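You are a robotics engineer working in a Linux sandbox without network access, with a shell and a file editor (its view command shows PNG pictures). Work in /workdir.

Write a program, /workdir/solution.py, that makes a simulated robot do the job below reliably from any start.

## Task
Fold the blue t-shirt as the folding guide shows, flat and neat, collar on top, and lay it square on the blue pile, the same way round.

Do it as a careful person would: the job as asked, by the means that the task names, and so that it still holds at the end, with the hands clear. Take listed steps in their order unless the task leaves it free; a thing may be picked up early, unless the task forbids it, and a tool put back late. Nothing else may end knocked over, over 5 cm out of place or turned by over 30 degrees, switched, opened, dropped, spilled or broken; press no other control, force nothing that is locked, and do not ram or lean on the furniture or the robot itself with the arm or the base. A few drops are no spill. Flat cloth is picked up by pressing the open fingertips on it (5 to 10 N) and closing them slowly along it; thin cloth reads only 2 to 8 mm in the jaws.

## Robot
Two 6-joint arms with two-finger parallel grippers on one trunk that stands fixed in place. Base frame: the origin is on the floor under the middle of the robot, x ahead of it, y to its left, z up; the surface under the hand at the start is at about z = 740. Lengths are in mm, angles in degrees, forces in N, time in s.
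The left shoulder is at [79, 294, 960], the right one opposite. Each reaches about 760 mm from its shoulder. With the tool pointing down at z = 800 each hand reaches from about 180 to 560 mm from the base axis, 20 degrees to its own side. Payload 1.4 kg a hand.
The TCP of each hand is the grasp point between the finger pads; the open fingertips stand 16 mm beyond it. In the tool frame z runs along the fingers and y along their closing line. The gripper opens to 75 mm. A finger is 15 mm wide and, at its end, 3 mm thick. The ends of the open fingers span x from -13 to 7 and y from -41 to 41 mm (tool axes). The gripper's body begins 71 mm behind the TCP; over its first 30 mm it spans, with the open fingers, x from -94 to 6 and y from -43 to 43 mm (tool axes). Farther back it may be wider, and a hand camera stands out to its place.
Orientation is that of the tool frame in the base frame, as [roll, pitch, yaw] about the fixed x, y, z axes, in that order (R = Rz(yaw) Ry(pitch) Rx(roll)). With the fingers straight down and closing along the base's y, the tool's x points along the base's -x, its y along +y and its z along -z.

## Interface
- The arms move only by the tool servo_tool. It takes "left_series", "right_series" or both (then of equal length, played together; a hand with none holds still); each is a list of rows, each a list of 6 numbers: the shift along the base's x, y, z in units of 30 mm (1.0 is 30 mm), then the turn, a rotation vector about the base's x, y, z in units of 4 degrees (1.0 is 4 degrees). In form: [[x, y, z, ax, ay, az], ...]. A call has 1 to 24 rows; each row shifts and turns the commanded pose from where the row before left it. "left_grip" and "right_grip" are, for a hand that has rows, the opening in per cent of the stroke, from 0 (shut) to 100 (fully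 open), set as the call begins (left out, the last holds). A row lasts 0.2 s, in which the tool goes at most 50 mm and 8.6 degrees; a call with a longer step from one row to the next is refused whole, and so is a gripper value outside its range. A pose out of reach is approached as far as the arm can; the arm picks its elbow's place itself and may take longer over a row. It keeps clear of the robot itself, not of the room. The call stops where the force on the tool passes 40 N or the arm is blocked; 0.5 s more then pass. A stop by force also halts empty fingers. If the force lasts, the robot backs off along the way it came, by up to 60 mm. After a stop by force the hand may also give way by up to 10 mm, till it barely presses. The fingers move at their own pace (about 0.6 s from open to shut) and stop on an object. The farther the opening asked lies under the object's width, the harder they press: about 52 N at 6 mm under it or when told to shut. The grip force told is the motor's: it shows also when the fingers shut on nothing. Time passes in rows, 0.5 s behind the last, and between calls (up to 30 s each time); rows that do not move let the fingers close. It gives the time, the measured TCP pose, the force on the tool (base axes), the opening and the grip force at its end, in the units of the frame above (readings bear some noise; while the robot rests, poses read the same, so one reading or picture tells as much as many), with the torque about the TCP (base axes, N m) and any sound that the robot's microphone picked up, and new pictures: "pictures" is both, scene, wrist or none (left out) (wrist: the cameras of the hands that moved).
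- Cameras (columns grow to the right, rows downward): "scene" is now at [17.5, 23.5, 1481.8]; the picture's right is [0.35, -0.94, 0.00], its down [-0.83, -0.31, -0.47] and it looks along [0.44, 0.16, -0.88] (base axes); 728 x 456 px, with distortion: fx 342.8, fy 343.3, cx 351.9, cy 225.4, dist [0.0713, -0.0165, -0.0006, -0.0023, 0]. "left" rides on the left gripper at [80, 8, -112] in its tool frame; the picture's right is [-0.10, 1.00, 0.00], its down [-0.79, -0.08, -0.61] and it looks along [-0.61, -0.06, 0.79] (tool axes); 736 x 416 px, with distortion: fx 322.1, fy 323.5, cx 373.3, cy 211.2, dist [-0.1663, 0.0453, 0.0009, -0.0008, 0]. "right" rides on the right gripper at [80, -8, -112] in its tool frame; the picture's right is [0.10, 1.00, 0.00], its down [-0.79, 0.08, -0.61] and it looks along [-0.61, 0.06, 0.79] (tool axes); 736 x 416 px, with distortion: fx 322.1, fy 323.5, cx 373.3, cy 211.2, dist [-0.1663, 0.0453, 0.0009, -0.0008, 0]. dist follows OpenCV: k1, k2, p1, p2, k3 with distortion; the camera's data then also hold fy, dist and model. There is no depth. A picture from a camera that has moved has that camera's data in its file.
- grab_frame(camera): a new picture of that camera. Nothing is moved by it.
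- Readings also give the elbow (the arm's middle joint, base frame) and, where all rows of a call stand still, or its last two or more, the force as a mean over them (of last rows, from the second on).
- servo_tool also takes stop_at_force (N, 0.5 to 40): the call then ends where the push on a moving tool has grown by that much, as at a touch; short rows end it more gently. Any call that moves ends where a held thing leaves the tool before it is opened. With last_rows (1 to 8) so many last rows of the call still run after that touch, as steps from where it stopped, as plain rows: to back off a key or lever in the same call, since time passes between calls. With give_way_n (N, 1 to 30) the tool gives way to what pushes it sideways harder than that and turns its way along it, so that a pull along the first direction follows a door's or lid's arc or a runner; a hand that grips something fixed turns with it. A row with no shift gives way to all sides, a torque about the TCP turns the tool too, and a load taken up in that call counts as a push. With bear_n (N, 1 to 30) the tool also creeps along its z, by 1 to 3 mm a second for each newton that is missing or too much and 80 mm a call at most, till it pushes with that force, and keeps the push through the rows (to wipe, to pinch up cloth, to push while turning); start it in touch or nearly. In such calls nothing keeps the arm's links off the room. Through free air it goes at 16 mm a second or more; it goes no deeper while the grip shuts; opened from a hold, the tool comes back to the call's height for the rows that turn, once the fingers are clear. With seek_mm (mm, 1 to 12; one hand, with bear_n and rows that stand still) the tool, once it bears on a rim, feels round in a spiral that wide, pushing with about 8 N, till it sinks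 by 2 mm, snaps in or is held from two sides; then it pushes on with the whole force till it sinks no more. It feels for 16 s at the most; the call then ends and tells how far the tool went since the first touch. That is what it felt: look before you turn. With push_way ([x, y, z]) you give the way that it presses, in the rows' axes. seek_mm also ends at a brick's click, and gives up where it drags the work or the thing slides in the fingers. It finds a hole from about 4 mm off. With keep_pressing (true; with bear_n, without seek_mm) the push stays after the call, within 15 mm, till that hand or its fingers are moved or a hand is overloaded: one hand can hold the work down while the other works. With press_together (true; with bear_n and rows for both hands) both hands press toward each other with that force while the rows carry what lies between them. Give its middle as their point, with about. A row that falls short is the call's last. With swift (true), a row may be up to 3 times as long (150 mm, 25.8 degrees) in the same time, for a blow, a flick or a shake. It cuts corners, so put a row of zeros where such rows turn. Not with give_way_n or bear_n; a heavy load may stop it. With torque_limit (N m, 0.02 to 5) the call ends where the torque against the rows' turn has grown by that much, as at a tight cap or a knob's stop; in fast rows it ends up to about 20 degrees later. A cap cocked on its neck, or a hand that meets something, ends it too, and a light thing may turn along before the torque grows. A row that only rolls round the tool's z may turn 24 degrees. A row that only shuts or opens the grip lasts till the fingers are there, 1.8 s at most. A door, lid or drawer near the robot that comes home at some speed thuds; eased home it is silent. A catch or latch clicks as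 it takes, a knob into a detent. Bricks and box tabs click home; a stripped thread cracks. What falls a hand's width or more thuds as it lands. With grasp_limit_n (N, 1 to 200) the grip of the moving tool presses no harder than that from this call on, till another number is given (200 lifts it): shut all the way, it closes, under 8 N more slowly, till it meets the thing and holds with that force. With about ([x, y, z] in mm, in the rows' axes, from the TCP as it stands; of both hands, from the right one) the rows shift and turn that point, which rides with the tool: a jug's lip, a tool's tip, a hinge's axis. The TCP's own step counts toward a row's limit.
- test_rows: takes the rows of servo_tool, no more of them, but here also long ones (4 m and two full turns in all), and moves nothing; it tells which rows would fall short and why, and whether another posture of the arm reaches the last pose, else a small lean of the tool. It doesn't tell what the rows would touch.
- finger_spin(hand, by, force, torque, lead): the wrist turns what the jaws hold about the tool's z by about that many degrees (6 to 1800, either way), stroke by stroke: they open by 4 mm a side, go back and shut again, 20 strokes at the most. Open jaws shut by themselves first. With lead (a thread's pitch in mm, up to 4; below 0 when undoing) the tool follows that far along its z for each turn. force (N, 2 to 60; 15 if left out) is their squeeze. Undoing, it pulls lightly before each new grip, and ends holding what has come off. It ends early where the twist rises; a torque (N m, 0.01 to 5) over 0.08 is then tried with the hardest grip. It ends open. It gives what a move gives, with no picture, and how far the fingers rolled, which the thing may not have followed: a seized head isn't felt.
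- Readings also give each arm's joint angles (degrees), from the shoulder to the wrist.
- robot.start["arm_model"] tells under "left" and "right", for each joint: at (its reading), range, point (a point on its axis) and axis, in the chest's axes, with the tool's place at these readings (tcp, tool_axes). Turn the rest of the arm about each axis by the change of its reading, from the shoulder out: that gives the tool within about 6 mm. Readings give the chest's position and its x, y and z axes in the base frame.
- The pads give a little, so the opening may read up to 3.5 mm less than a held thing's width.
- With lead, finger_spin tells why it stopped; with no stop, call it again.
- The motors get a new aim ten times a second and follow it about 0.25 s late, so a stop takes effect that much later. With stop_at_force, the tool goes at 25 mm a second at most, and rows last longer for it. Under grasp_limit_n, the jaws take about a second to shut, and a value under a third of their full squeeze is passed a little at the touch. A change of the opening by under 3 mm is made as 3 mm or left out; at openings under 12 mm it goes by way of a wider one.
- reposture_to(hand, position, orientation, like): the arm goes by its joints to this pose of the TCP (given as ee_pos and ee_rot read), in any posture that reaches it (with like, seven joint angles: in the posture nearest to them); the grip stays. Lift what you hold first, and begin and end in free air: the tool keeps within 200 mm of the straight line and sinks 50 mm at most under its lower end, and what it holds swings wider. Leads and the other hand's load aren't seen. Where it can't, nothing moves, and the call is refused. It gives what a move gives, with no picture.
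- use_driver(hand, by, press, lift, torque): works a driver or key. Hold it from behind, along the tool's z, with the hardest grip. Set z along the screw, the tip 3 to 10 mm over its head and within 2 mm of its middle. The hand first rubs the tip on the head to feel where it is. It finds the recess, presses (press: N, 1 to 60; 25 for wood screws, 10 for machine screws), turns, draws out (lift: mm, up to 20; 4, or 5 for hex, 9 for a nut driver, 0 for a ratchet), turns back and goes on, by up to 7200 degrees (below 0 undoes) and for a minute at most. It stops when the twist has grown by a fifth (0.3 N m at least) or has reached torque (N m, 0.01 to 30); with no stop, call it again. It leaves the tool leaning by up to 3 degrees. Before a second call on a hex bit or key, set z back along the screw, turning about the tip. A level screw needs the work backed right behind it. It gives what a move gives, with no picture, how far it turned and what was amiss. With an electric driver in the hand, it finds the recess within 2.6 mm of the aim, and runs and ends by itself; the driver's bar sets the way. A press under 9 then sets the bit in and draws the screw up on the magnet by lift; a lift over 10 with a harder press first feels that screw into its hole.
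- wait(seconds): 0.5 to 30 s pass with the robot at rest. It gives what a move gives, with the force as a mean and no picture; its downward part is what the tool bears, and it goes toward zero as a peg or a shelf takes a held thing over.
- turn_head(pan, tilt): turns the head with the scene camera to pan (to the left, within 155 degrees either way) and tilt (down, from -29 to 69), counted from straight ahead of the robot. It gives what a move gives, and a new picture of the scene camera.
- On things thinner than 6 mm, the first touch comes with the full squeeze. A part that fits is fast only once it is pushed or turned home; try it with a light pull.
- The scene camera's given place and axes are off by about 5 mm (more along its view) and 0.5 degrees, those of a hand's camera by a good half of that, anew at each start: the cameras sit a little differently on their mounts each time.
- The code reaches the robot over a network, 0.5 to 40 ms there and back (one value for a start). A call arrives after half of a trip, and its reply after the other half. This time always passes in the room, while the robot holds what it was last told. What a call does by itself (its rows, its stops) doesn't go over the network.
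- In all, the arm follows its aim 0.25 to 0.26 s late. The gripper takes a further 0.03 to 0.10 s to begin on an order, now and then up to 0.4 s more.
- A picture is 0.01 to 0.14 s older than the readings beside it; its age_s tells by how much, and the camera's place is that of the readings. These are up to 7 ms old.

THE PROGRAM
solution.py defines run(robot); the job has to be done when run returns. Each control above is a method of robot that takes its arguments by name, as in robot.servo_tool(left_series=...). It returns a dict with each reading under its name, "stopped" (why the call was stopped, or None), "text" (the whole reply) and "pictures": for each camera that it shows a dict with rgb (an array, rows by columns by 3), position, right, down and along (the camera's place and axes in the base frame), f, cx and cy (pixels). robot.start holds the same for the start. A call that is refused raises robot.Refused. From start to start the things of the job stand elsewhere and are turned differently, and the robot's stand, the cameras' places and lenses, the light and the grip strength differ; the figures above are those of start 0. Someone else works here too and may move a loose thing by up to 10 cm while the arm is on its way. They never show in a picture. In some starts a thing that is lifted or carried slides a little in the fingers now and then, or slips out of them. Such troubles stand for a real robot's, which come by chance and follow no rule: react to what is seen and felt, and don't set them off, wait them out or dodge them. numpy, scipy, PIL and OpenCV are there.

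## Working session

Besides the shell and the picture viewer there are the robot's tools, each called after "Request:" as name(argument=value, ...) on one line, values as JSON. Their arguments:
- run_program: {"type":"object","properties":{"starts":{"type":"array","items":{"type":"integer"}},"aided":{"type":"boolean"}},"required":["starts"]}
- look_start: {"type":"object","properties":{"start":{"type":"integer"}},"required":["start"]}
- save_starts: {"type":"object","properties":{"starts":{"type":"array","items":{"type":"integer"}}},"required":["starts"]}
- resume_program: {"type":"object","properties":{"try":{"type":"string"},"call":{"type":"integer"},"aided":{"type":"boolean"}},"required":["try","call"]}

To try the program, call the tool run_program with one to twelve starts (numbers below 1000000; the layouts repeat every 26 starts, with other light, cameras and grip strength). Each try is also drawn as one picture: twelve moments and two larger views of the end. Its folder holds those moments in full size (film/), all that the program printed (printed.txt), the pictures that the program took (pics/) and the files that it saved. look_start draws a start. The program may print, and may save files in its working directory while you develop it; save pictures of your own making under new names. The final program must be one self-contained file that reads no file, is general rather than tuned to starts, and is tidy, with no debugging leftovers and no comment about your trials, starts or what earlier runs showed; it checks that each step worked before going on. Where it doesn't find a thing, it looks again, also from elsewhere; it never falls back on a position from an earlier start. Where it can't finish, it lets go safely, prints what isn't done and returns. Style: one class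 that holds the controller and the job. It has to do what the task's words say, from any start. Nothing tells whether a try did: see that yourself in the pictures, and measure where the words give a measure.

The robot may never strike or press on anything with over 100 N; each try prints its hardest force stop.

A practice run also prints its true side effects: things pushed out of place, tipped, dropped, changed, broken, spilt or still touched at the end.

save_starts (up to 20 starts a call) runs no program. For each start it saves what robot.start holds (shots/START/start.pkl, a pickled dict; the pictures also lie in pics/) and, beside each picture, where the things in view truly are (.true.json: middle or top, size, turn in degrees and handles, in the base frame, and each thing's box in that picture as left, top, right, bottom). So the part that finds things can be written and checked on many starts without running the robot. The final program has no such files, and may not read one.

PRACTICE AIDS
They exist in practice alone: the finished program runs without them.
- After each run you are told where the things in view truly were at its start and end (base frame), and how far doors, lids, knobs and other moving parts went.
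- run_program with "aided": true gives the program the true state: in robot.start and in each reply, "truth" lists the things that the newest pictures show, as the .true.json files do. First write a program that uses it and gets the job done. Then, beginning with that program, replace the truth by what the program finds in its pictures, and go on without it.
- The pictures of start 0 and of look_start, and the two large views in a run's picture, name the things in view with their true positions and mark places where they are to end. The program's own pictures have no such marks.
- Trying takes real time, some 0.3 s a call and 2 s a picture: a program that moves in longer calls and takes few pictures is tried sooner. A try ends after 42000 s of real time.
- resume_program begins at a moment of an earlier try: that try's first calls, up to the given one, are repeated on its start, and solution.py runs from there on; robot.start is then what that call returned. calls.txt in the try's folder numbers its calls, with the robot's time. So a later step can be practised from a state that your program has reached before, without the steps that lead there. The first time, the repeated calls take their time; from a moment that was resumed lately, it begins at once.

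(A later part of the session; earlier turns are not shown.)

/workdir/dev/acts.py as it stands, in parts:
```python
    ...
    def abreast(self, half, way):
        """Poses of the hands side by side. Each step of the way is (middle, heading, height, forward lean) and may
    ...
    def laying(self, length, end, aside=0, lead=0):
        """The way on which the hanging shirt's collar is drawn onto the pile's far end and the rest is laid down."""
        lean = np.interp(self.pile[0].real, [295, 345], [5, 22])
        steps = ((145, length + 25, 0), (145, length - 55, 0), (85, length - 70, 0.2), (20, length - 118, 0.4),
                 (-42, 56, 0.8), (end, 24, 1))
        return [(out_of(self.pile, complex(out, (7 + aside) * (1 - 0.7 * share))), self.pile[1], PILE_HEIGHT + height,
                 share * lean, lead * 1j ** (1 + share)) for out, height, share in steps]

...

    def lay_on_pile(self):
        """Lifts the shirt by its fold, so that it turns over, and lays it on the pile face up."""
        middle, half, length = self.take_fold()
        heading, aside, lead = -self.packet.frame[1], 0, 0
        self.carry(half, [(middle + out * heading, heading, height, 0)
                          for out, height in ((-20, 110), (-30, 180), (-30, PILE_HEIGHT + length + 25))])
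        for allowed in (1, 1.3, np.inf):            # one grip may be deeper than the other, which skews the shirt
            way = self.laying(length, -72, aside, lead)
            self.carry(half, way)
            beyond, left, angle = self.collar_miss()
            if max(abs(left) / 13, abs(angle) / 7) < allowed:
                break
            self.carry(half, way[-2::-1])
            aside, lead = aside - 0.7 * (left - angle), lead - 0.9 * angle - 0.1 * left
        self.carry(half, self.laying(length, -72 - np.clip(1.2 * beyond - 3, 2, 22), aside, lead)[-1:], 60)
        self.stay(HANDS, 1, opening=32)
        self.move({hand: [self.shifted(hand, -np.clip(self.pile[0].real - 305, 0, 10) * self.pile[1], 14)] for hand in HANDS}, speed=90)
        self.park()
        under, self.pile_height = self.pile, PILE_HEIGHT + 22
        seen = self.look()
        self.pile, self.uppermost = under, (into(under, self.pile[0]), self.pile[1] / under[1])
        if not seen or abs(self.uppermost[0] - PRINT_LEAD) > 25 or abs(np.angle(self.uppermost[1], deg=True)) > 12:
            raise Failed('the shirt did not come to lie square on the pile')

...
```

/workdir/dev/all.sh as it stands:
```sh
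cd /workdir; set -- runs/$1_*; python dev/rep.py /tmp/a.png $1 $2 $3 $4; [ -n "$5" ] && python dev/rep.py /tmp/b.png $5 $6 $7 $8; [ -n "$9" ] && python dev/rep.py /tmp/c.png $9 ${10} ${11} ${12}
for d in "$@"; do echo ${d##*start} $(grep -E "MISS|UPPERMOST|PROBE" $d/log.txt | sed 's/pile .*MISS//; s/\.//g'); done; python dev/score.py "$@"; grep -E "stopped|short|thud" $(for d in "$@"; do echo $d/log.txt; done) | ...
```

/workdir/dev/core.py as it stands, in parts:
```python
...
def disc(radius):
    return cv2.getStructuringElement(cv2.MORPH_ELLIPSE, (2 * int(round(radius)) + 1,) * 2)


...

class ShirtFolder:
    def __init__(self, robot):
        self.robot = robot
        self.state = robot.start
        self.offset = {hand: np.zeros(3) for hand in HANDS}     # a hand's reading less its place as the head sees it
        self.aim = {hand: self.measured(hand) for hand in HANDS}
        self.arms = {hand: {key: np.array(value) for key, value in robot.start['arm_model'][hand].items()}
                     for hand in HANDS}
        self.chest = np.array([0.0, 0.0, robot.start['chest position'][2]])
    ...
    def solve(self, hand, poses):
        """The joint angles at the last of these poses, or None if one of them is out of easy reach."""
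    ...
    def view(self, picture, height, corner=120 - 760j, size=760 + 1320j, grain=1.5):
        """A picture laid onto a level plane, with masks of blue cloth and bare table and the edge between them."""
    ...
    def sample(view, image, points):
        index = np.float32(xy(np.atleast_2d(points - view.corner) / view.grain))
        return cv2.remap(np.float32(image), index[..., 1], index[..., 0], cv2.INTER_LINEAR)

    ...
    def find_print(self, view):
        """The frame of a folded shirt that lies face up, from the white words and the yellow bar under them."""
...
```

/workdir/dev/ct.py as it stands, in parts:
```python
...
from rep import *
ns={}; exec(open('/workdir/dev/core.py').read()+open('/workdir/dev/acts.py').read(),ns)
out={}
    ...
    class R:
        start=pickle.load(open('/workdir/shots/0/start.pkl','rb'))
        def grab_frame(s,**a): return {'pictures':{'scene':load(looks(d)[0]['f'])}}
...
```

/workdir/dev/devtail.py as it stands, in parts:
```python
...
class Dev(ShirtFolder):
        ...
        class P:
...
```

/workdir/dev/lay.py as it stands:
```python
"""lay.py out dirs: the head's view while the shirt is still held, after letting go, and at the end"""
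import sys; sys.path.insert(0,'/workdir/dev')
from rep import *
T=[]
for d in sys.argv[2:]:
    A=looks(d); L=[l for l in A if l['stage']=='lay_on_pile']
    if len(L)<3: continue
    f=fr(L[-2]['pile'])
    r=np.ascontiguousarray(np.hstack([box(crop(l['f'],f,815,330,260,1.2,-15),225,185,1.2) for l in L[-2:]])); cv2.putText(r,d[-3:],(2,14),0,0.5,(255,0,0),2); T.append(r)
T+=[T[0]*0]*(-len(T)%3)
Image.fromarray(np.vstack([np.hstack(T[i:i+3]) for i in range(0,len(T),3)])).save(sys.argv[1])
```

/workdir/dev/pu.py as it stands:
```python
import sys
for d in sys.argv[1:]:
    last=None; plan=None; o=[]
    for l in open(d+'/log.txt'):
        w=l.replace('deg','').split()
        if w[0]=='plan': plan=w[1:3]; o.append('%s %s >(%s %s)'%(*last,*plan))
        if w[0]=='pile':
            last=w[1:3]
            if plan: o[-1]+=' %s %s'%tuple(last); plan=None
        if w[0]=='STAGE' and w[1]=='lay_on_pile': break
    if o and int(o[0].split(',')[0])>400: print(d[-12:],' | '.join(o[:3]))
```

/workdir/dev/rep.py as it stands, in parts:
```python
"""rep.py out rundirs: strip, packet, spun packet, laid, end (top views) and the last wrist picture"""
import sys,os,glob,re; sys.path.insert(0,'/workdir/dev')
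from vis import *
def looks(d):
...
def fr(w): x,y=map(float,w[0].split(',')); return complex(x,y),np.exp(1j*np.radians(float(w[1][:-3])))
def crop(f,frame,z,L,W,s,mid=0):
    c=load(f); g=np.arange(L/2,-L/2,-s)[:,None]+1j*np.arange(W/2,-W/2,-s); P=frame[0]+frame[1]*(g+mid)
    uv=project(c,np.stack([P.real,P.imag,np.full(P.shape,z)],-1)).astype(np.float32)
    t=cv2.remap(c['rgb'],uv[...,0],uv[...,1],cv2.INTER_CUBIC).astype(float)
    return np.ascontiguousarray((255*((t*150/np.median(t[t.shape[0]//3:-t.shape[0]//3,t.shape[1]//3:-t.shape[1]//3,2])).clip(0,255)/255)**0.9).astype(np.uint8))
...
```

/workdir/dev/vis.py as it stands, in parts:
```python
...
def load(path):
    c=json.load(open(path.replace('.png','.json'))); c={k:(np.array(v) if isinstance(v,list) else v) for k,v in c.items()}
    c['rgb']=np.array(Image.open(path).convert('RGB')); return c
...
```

View /tmp/l.png

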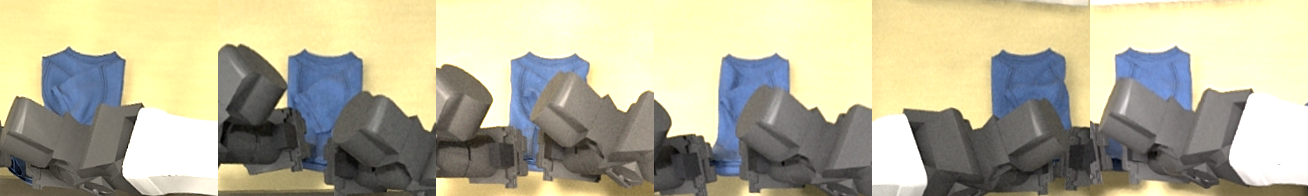

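Request:
run_program(starts=[816,842,799,838,834,819,828,832,830,841,835,829], aided=true)

```text
start 816: the program ran to its end; ended at 237 s after 159 calls; force stops 0; side effects: none; picture: runs/072_start816/film.png
truly, at the start (base frame, mm): blue t-shirt middle [424.0, 65.0, 742.0], its own corners (two of the hem, then the upper outer ends) [[218.0, -132.0, 742.0], [172.0, 198.0, 742.0], [503.0, 331.0, 743.0], [571.0, -168.0, 743.0]], the middle of its top edge [625.0, 93.0, 742.0], 100% lying open; folded blue t-shirt middle [292.0, -367.0, 792.0], turned -91.0 degrees; folded blue t-shirt middle [296.0, -374.0, 771.0], turned -89.0 degrees; folded blue t-shirt middle [301.0, -370.0, 750.0], turned -92.0 degrees; folding guide middle [743.0, -16.0, 873.0], turned -87.0 degrees
truly, at the end (base frame, mm): blue t-shirt middle [283.0, -367.0, 816.0], its own corners (two of the hem, then the upper outer ends) [[381.0, -352.0, 809.0], [361.0, -430.0, 816.0], [327.0, -323.0, 821.0], [327.0, -419.0, 827.0]], the middle of its top edge [397.0, -373.0, 804.0], 28% lying open; folded blue t-shirt middle [293.0, -363.0, 792.0], turned -93.0 degrees; folded blue t-shirt middle [297.0, -371.0, 771.0], turned -92.0 degrees; folded blue t-shirt middle [301.0, -372.0, 750.0], turned -93.0 degrees

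start 842: the program ran to its end; ended at 276 s after 174 calls; force stops 0; side effects: none; picture: runs/072_start842/film.png
truly, at the start (base frame, mm): blue t-shirt middle [424.0, 65.0, 742.0], its own corners (two of the hem, then the upper outer ends) [[218.0, -132.0, 742.0], [172.0, 198.0, 742.0], [503.0, 331.0, 743.0], [571.0, -169.0, 743.0]], the middle of its top edge [625.0, 93.0, 742.0], 100% lying open; folded blue t-shirt middle [292.0, -367.0, 792.0], turned -91.0 degrees; folded blue t-shirt middle [296.0, -374.0, 771.0], turned -89.0 degrees; folded blue t-shirt middle [301.0, -370.0, 750.0], turned -92.0 degrees; folding guide middle [743.0, -16.0, 873.0], turned -87.0 degrees
truly, at the end (base frame, mm): blue t-shirt middle [284.0, -356.0, 814.0], its own corners (two of the hem, then the upper outer ends) [[378.0, -326.0, 810.0], [359.0, -400.0, 813.0], [332.0, -314.0, 822.0], [319.0, -413.0, 814.0]], the middle of its top edge [403.0, -370.0, 804.0], 29% lying open; folded blue t-shirt middle [298.0, -357.0, 792.0], turned -99.0 degrees; folded blue t-shirt middle [301.0, -371.0, 771.0], turned -98.0 degrees; folded blue t-shirt middle [305.0, -370.0, 750.0], turned -98.0 degrees

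start 799: the program ran to its end; ended at 266 s after 184 calls; force stops 0; side effects: none; picture: runs/072_start799/film.png
truly, at the start (base frame, mm): blue t-shirt middle [444.0, -82.0, 742.0], its own corners (two of the hem, then the upper outer ends) [[209.0, -244.0, 742.0], [215.0, 89.0, 742.0], [563.0, 168.0, 743.0], [553.0, -337.0, 743.0]], the middle of its top edge [646.0, -86.0, 742.0], 100% lying open; folded blue t-shirt middle [329.0, -523.0, 792.0], turned -119.0 degrees; folded blue t-shirt middle [327.0, -528.0, 771.0], turned -118.0 degrees; folded blue t-shirt middle [334.0, -524.0, 750.0], turned -121.0 degrees
truly, at the end (base frame, mm): blue t-shirt middle [337.0, -534.0, 815.0], its own corners (two of the hem, then the upper outer ends) [[440.0, -527.0, 808.0], [387.0, -600.0, 807.0], [396.0, -515.0, 816.0], [376.0, -589.0, 821.0]], the middle of its top edge [445.0, -584.0, 804.0], 29% lying open; folded blue t-shirt middle [348.0, -530.0, 792.0], turned -114.0 degrees; folded blue t-shirt middle [348.0, -536.0, 771.0], turned -114.0 degrees; folded blue t-shirt middle [360.0, -527.0, 750.0], turned -104.0 degrees

start 838: the program ran to its end; ended at 206 s after 137 calls; force stops 0; side effects: none; picture: runs/072_start838/film.png
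truly, at the start (base frame, mm): blue t-shirt middle [492.0, -24.0, 742.0], its own corners (two of the hem, then the upper outer ends) [[278.0, -213.0, 742.0], [245.0, 119.0, 742.0], [582.0, 238.0, 743.0], [631.0, -264.0, 743.0]], the middle of its top edge [694.0, -4.0, 742.0], 100% lying open; folded blue t-shirt middle [490.0, -494.0, 792.0], turned -93.0 degrees; folded blue t-shirt middle [493.0, -503.0, 771.0], turned -92.0 degrees
truly, at the end (base frame, mm): blue t-shirt middle [473.0, -502.0, 815.0], its own corners (two of the hem, then the upper outer ends) [[566.0, -497.0, 807.0], [543.0, -575.0, 809.0], [525.0, -469.0, 818.0], [519.0, -545.0, 811.0]], the middle of its top edge [587.0, -529.0, 804.0], 29% lying open; folded blue t-shirt middle [487.0, -498.0, 792.0], turned -98.0 degrees; folded blue t-shirt middle [490.0, -510.0, 771.0], turned -96.0 degrees; folded blue t-shirt middle [497.0, -484.0, 750.0], turned -90.0 degrees
The job is not finished: the shirt did not come to lie square on the pile

start 834: the program ran to its end; ended at 292 s after 190 calls; force stops 0; side effects: none; picture: runs/072_start834/film.png
truly, at the start (base frame, mm): blue t-shirt middle [412.0, -55.0, 742.0], its own corners (two of the hem, then the upper outer ends) [[192.0, -237.0, 742.0], [169.0, 95.0, 742.0], [509.0, 204.0, 743.0], [543.0, -299.0, 743.0]], the middle of its top edge [614.0, -42.0, 742.0], 100% lying open; folded blue t-shirt middle [481.0, -470.0, 792.0], turned -91.0 degrees; folded blue t-shirt middle [484.0, -478.0, 771.0], turned -90.0 degrees; folded blue t-shirt middle [490.0, -474.0, 750.0], turned -93.0 degrees
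truly, at the end (base frame, mm): blue t-shirt middle [466.0, -445.0, 816.0], its own corners (two of the hem, then the upper outer ends) [[527.0, -420.0, 806.0], [520.0, -471.0, 808.0], [508.0, -422.0, 818.0], [521.0, -494.0, 810.0]], the middle of its top edge [598.0, -449.0, 804.0], 30% lying open; folded blue t-shirt middle [484.0, -450.0, 792.0], turned -93.0 degrees; folded blue t-shirt middle [488.0, -456.0, 771.0], turned -92.0 degrees; folded blue t-shirt middle [500.0, -458.0, 750.0], turned -92.0 degrees

start 819: the program ran to its end; ended at 287 s after 181 calls; force stops 0; side effects: none; picture: runs/072_start819/film.png
truly, at the start (base frame, mm): blue t-shirt middle [482.0, -13.0, 742.0], its own corners (two of the hem, then the upper outer ends) [[258.0, -190.0, 742.0], [242.0, 143.0, 742.0], [584.0, 245.0, 743.0], [608.0, -259.0, 743.0]], the middle of its top edge [684.0, -3.0, 742.0], 100% lying open; folded blue t-shirt middle [482.0, -486.0, 792.0], turned -83.0 degrees
truly, at the end (base frame, mm): blue t-shirt middle [477.0, -491.0, 814.0], its own corners (two of the hem, then the upper outer ends) [[556.0, -426.0, 814.0], [550.0, -530.0, 811.0], [517.0, -459.0, 815.0], [541.0, -540.0, 816.0]], the middle of its top edge [599.0, -494.0, 801.0], 30% lying open; folded blue t-shirt middle [481.0, -494.0, 792.0], turned -89.0 degrees; folded blue t-shirt middle [487.0, -494.0, 771.0], turned -88.0 degrees; folded blue t-shirt middle [508.0, -490.0, 750.0], turned -87.0 degrees

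start 828: the program ran to its end; ended at 209 s after 134 calls; force stops 0; side effects: none; picture: runs/072_start828/film.png
truly, at the start (base frame, mm): blue t-shirt middle [492.0, -5.0, 742.0], its own corners (two of the hem, then the upper outer ends) [[291.0, -208.0, 742.0], [235.0, 120.0, 742.0], [562.0, 263.0, 743.0], [647.0, -234.0, 743.0]], the middle of its top edge [691.0, 30.0, 742.0], 100% lying open; folded blue t-shirt middle [466.0, -432.0, 792.0], turned -125.0 degrees; folded blue t-shirt middle [462.0, -436.0, 771.0], turned -124.0 degrees; folded blue t-shirt middle [470.0, -435.0, 750.0], turned -127.0 degrees
truly, at the end (base frame, mm): blue t-shirt middle [437.0, -418.0, 816.0], its own corners (two of the hem, then the upper outer ends) [[529.0, -451.0, 810.0], [462.0, -499.0, 808.0], [460.0, -426.0, 812.0], [447.0, -465.0, 811.0]], the middle of its top edge [537.0, -484.0, 804.0], 30% lying open; folded blue t-shirt middle [461.0, -430.0, 792.0], turned -124.0 degrees; folded blue t-shirt middle [460.0, -433.0, 771.0], turned -123.0 degrees; folded blue t-shirt middle [466.0, -436.0, 750.0], turned -123.0 degrees

start 832: the program ran to its end; ended at 232 s after 147 calls; force stops 0; side effects: none; picture: runs/072_start832/film.png
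truly, at the start (base frame, mm): blue t-shirt middle [562.0, 113.0, 742.0], its own corners (two of the hem, then the upper outer ends) [[316.0, -32.0, 742.0], [347.0, 300.0, 742.0], [700.0, 354.0, 743.0], [653.0, -149.0, 743.0]], the middle of its top edge [764.0, 95.0, 742.0], 100% lying open; folded blue t-shirt middle [414.0, -334.0, 792.0], turned -110.0 degrees; folded blue t-shirt middle [413.0, -345.0, 771.0], turned -109.0 degrees; folded blue t-shirt middle [420.0, -339.0, 750.0], turned -112.0 degrees
truly, at the end (base frame, mm): blue t-shirt middle [406.0, -341.0, 816.0], its own corners (two of the hem, then the upper outer ends) [[523.0, -326.0, 806.0], [459.0, -426.0, 811.0], [459.0, -312.0, 822.0], [455.0, -395.0, 821.0]], the middle of its top edge [506.0, -392.0, 804.0], 28% lying open; folded blue t-shirt middle [417.0, -347.0, 792.0], turned -111.0 degrees; folded blue t-shirt middle [417.0, -357.0, 771.0], turned -110.0 degrees; folded blue t-shirt middle [424.0, -356.0, 750.0], turned -109.0 degrees

start 830: the program ran to its end; ended at 266 s after 171 calls; force stops 0; side effects: none; picture: runs/072_start830/film.png
truly, at the start (base frame, mm): blue t-shirt middle [454.0, -22.0, 742.0], its own corners (two of the hem, then the upper outer ends) [[218.0, -182.0, 742.0], [227.0, 150.0, 742.0], [573.0, 227.0, 742.0], [563.0, -277.0, 743.0]], the middle of its top edge [657.0, -27.0, 742.0], 100% lying open; folded blue t-shirt middle [338.0, -425.0, 792.0], turned -98.0 degrees; folded blue t-shirt middle [341.0, -433.0, 771.0], turned -97.0 degrees; folded blue t-shirt middle [346.0, -430.0, 750.0], turned -100.0 degrees
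truly, at the end (base frame, mm): blue t-shirt middle [304.0, -430.0, 818.0], its own corners (two of the hem, then the upper outer ends) [[407.0, -422.0, 807.0], [380.0, -505.0, 806.0], [367.0, -400.0, 827.0], [355.0, -482.0, 820.0]], the middle of its top edge [414.0, -459.0, 804.0], 27% lying open; folded blue t-shirt middle [322.0, -432.0, 792.0], turned -108.0 degrees; folded blue t-shirt middle [323.0, -444.0, 771.0], turned -107.0 degrees; folded blue t-shirt middle [327.0, -445.0, 750.0], turned -107.0 degrees

start 841: the program ran to its end; ended at 250 s after 164 calls; force stops 0; side effects: none; picture: runs/072_start841/film.png
truly, at the start (base frame, mm): blue t-shirt middle [496.0, -63.0, 742.0], its own corners (two of the hem, then the upper outer ends) [[271.0, -238.0, 742.0], [258.0, 94.0, 742.0], [600.0, 194.0, 743.0], [620.0, -311.0, 743.0]], the middle of its top edge [698.0, -55.0, 742.0], 100% lying open; folded blue t-shirt middle [330.0, -359.0, 792.0], turned -99.0 degrees; folded blue t-shirt middle [332.0, -368.0, 771.0], turned -98.0 degrees; folded blue t-shirt middle [338.0, -365.0, 750.0], turned -100.0 degrees
truly, at the end (base frame, mm): blue t-shirt middle [323.0, -354.0, 817.0], its own corners (two of the hem, then the upper outer ends) [[414.0, -323.0, 805.0], [398.0, -405.0, 807.0], [398.0, -333.0, 818.0], [365.0, -402.0, 819.0]], the middle of its top edge [439.0, -373.0, 804.0], 29% lying open; folded blue t-shirt middle [334.0, -357.0, 792.0], turned -97.0 degrees; folded blue t-shirt middle [338.0, -364.0, 771.0], turned -96.0 degrees; folded blue t-shirt middle [345.0, -363.0, 750.0], turned -95.0 degrees

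start 835: the program ran to its end; ended at 179 s after 121 calls; force stops 0; side effects: none; picture: runs/072_start835/film.png
truly, at the start (base frame, mm): blue t-shirt middle [442.0, 167.0, 742.0], its own corners (two of the hem, then the upper outer ends) [[234.0, -28.0, 742.0], [191.0, 302.0, 742.0], [523.0, 432.0, 743.0], [589.0, -68.0, 743.0]], the middle of its top edge [643.0, 194.0, 742.0], 100% lying open; folded blue t-shirt middle [318.0, -203.0, 792.0], turned -85.0 degrees; folded blue t-shirt middle [324.0, -205.0, 771.0], turned -84.0 degrees; folded blue t-shirt middle [329.0, -201.0, 750.0], turned -86.0 degrees
truly, at the end (base frame, mm): blue t-shirt middle [295.0, -204.0, 816.0], its own corners (two of the hem, then the upper outer ends) [[381.0, -169.0, 808.0], [375.0, -231.0, 807.0], [334.0, -147.0, 827.0], [299.0, -239.0, 812.0]], the middle of its top edge [417.0, -194.0, 804.0], 28% lying open; folded blue t-shirt middle [318.0, -203.0, 792.0], turned -85.0 degrees; folded blue t-shirt middle [324.0, -205.0, 771.0], turned -84.0 degrees; folded blue t-shirt middle [329.0, -201.0, 750.0], turned -86.0 degrees

start 829: the program ran to its end; ended at 212 s after 141 calls; force stops 0; side effects: none; picture: runs/072_start829/film.png
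truly, at the start (base frame, mm): blue t-shirt middle [429.0, 38.0, 742.0], its own corners (two of the hem, then the upper outer ends) [[201.0, -133.0, 742.0], [194.0, 200.0, 742.0], [539.0, 293.0, 743.0], [549.0, -211.0, 743.0]], the middle of its top edge [632.0, 43.0, 742.0], 100% lying open; folded blue t-shirt middle [374.0, -425.0, 792.0], turned -65.0 degrees; folded blue t-shirt middle [379.0, -434.0, 771.0], turned -64.0 degrees; folded blue t-shirt middle [382.0, -426.0, 750.0], turned -67.0 degrees
truly, at the end (base frame, mm): blue t-shirt middle [367.0, -431.0, 816.0], its own corners (two of the hem, then the upper outer ends) [[433.0, -336.0, 807.0], [438.0, -453.0, 812.0], [393.0, -394.0, 812.0], [426.0, -454.0, 817.0]], the middle of its top edge [483.0, -384.0, 804.0], 31% lying open; folded blue t-shirt middle [383.0, -426.0, 792.0], turned -70.0 degrees; folded blue t-shirt middle [388.0, -432.0, 771.0], turned -70.0 degrees; folded blue t-shirt middle [386.0, -432.0, 750.0], turned -70.0 degrees
```

```bash
cd /workdir; bash dev/all.sh 072 | cut -c1-170; python dev/pu.py runs/072_*; python dev/hm.py | grep 072_; python dev/lay.py /tmp/l.png runs/072_*
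```

```text
799 [ 17 -14 -2] [17 -8 0] UPPERMOST (23-19j) -4
816 [16 14 4] [17 -3 2] UPPERMOST (15-4j) -3
819 [ 18 -14 -4] [16 6 1] UPPERMOST (30-5j) -8
828 [20 34 9] [22 -6 0] UPPERMOST (6-5j) -3
829 [19 4 3] UPPERMOST (21+1j) 2
830 [15 31 9] [12 -2 -2] UPPERMOST (14-12j) -5
832 [ 20 -14 -5] [20 -3 -6] UPPERMOST (14-10j) -9
834 [18 12 2] UPPERMOST (26-2j) -1
835 [18 -4 0] UPPERMOST (8-3j) -4
838 [20 0 -5] UPPERMOST 0j 0
841 [19 15 5] [20 -5 1] UPPERMOST (21-11j) -5
842 [ 18 -18 -4] [18 8 0] UPPERMOST (17-14j) -3
072_start799 183 226x177 y  -7 rot   1 far   5 near  -3 L  -3 R   7 neck  -4 worst  7 top 836
072_start816 158 218x177 y  -2 rot  -1 far  -1 near   0 L  -8 R   0 neck   0 worst  8 top 836
072_start819 180 229x183 y  -1 rot   0 far  12 near  -9 L   3 R   7 neck   0 worst 12 top 836
072_start828 133 218x186 y   1 rot  -1 far -12 near   9 L   3 R   6 neck   0 worst 12 top 838
072_start829 140 227x185 y   0 rot   0 far   2 near  -2 L   2 R   0 neck   4 worst  4 top 837
072_start830 170 219x174 y  -1 rot   1 far  -9 near   1 L   7 R   3 neck   0 worst 10 top 840
072_start832 146 218x178 y   0 rot  -1 far  -6 near   4 L  -4 R   2 neck  -6 worst  6 top 836
072_start834 189 231x186 y   3 rot   1 far   8 near  -3 L  11 R  -2 neck   0 worst 11 top 838
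072_start835 120 223x170 y   0 rot  -2 far  -6 near   6 L  -4 R  -5 neck   4 worst 14 top 835
072_start838 136 221x181 y  -5 rot   0 far  -2 near  -1 L   0 R  13 neck  -9 worst 13 top 837
072_start841 163 218x184 y   2 rot  -2 far   0 near  -4 L   4 R   8 neck   0 worst  8 top 839
072_start842 173 226x184 y  -4 rot   2 far   0 near   0 L  -1 R   4 neck   4 worst  4 top 834
t799/log.txt:   ! right hand out of reach, approached as far as the arm can: row 2 (row 2: the arm would meet the robot's body; short by 5.0 mm and 0.0 degrees)
t799/log.txt:   ! left hand out of reach, approached as far as the arm can: row 1 (row 1: the arm can't take that pose from this posture; short by 0.0 mm and 3.0 degrees)
t816/log.txt:   ! left hand out of reach, approached as far as the arm can: row 1 (row 1: the arm can't take that pose from this posture; short by 0.0 mm and 3.0 degrees)
t832/log.txt:   ! left hand out of reach, approached as far as the arm can: row 1 (row 1: the arm can't take that pose from this posture; short by 0.0 mm and 3.0 degrees)
t842/log.txt:   ! left hand out of reach, approached as far as the arm can: row 1 (row 1: the arm can't take that pose from this posture; short by 0.0 mm and 3.0 degrees)
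072_start819 480,-492 8 >(407,-201 -7) 445,-214 -24 | 445,-214 -24 >(454,-185 -8) 460,-171 -8 | 460,-171 -8 >(455,-210 -8) 443,-213 -13
072_start828 469,-431 -36 >(460,-179 17) 494,-170 11
072_start832 411,-344 -21 >(417,-187 3) 421,-190 6
072_start834 471,-454 -1 >(421,-189 -1) 447,-176 -10 | 447,-176 -10 >(442,-207 -6) 443,-191 -9 | 443,-191 -9 >(441,-206 -9)
072_start838 494,-495 -2 >(429,-185 -2) 440,-186 -5
072_start799 hem-neck  -25,   7 neck aside  -19 hands-neck  -67 off   -4, -16 len 216
072_start816 hem-neck  -15,   7 neck aside  -12 hands-neck  -58 off    0, -11 len 208
072_start819 hem-neck  -39,   7 neck aside  -25 hands-neck  -64 off    4, -15 len 216
072_start828 hem-neck  -28,   8 neck aside    6 hands-neck  -53 off  -11,   6 len 205
072_start829 hem-neck  -30,  -2 neck aside  -11 hands-neck  -55 off   -6, -10 len 215
072_start830 hem-neck  -23,  -9 neck aside    5 hands-neck  -63 off    4,  16 len 204
072_start832 hem-neck  -14,   5 neck aside   -8 hands-neck  -55 off   -3,   3 len 210
072_start834 hem-neck  -44,   4 neck aside  -20 hands-neck  -66 off   -6, -23 len 224
072_start835 hem-neck  -26,   3 neck aside   -5 hands-neck  -60 off   -4,  -2 len 214
072_start838 hem-neck  -30,   3 neck aside  -12 hands-neck  -53 off   -4,  -8 len 211
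072_start841 hem-neck  -31,  -3 neck aside  -10 hands-neck  -38 off  -20, -16 len 210
072_start842 hem-neck  -26,   4 neck aside  -16 hands-neck  -64 off    7, -23 len 212
```

View /tmp/l.png

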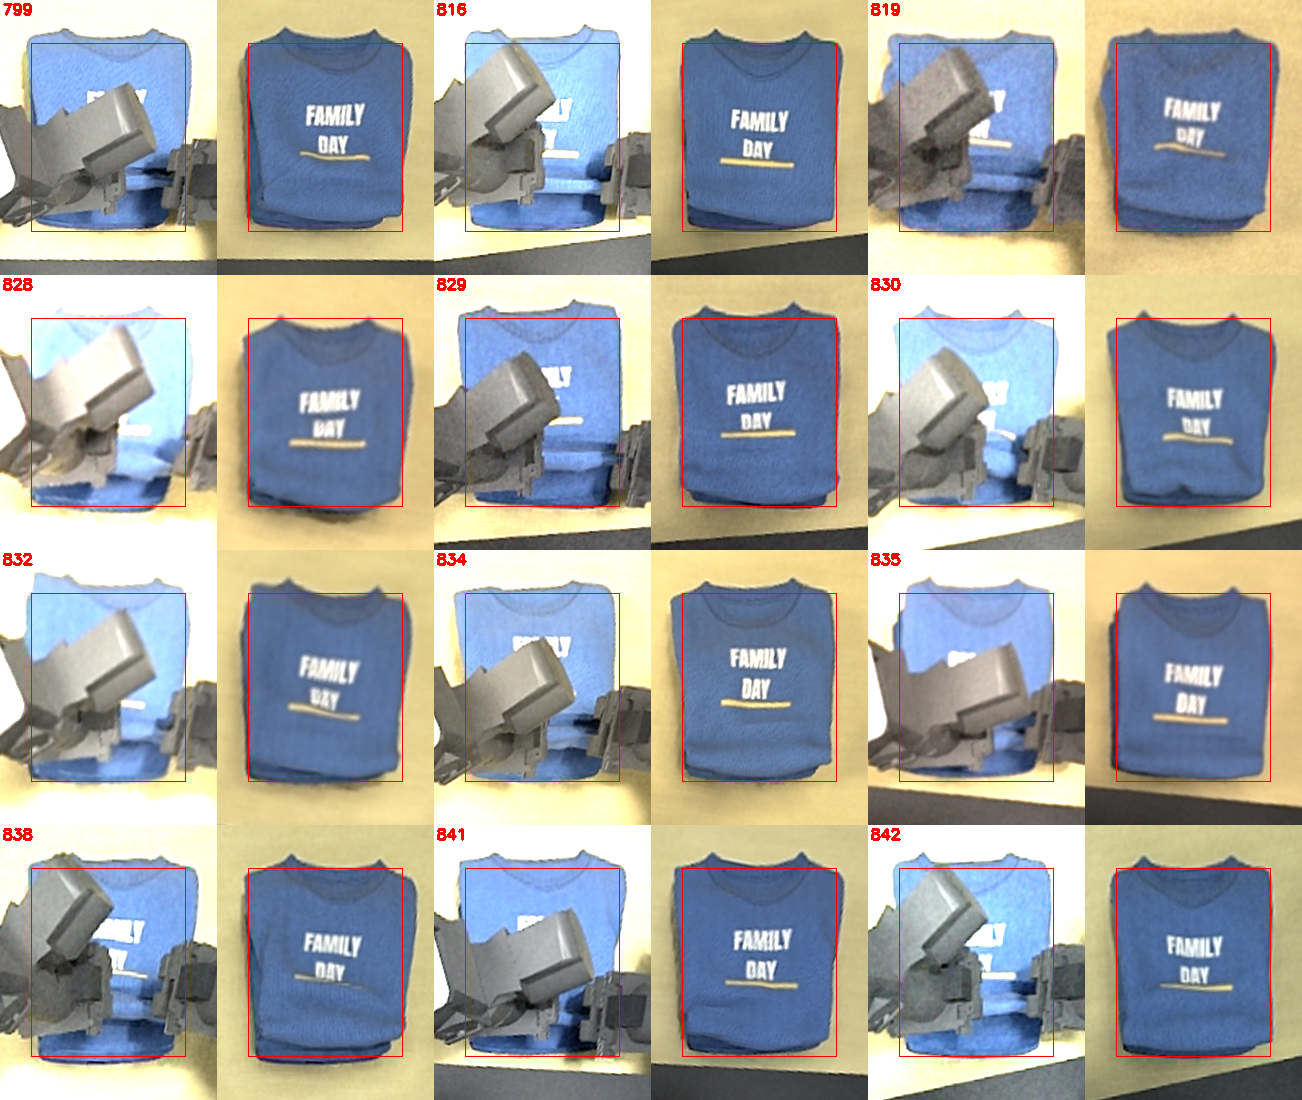

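```bash
cd /workdir; grep -h -B2 "   !" runs/072_start816/log.txt runs/072_start832/log.txt runs/072_start842/log.txt | grep -v " r t " | cut -c1-260; cat > dev/fp.py <<'E'
import sys,pickle; sys.path.insert(0,'/workdir/dev')
from rep import *
ns={}; exec(open('/workdir/dev/core.py').read()+open('/workdir/dev/acts.py').read(),ns); disc=ns['disc']
class R: start=pickle.load(open('/workdir/shots/0/start.pkl','rb'))
b=ns['ShirtFolder'](R()); T=[]
for d in sys.argv[1:]:
    A=looks(d); L=[l for l in A if l['stage']=='lay_on_pile']
    if len(L)<3: continue
    for l in A[A.index(L[-1]):]:
        b.pile=fr(l['pile']); v=b.view(load(l['f']),82,grain=2); r=b.find_print(v)
        if r is None:
            print(d,l['f'][-13:]); 
            solid=cv2.morphologyEx(v.cloth,cv2.MORPH_CLOSE,disc(10)); m=np.uint8(v.blue<-0.12)&cv2.erode(solid,disc(6))
            g=b.pile[0]+b.pile[1]*(np.arange(130,-130,-1)[:,None]+1j*np.arange(110,-110,-1))
            T+=[crop(l['f'],b.pile,822,260,220,1),np.dstack([np.uint8(255*b.sample(v,m,g))]*3)]
if T: Image.fromarray(np.hstack(T)).save('/tmp/l.png')
for x,a in((315,-5),(330,0),(360,0),(420,6),(440,-10),(490,11)):
    b.pile=(x-195j,ns['turn'](a)); P=b.abreast(78,b.laying(222,-92)); print(x,a,b.solve('left',P['left'][-1:]).round(),b.solve('right',P['right'][-1:]).round())
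print(b.arms['left']['range'].tolist())
E
python dev/fp.py runs/069_* runs/07*
```

```text
147 lay_on_pile.stay l t 213.2 [ 250.2 -110.7  843. ] off [  9.2 -11.5   5.5] F [0.4, 0.4, -0.3] cop - w 31.5  
   ! left hand out of reach, approached as far as the arm can: row 1 (row 1: the arm can't take that pose from this posture; short by 0.0 mm and 3.0 degrees)
--
135 lay_on_pile.stay l t 206.9 [ 321.1 -129.1  843.5] off [ 12.5 -14.6   6.7] F [0.4, -0.3, -0.5] cop - w 31.8  
   ! left hand out of reach, approached as far as the arm can: row 1 (row 1: the arm can't take that pose from this posture; short by 0.0 mm and 3.0 degrees)
--
161 lay_on_pile.stay l t 251.1 [ 248.5 -114.7  841.8] off [  9.1 -17.5   4.3] F [0.7, -0.3, 0.0] cop - w 32.3  
   ! left hand out of reach, approached as far as the arm can: row 1 (row 1: the arm can't take that pose from this posture; short by 0.0 mm and 3.0 degrees)
runs/072_start838 147_scene.png
runs/072_start838 158_scene.png
315 -5 [ 69.  24. 113.  11.  87. -26.] [ -6. -35. 163.  39.  60. -87.]
330 0 [ 71.  25. 112.   8.  96. -21.] [-10. -30. 162.  35.  58. -97.]
360 0 [ 69.  27. 112.   5.  99. -24.] [ -9. -26. 163.  24.  58. -93.]
420 6 [ 64.  33. 102.   9. 100. -23.] [ -10.   -4.  147.   22.   55. -102.]
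440 -10 [ 54.  32. 104.   7.  84. -44.] [  2. -11. 155.   6.  66. -71.]
490 11 [ 58.  42.  87.  15.  99. -24.] [ -10.   14.  127.   27.   54. -107.]
[[-148.0, 173.0], [-88.0, 118.0], [0.0, 0.0], [2.0, 175.0], [-88.0, 88.0], [2.0, 178.0], [-118.0, 118.0]]
```

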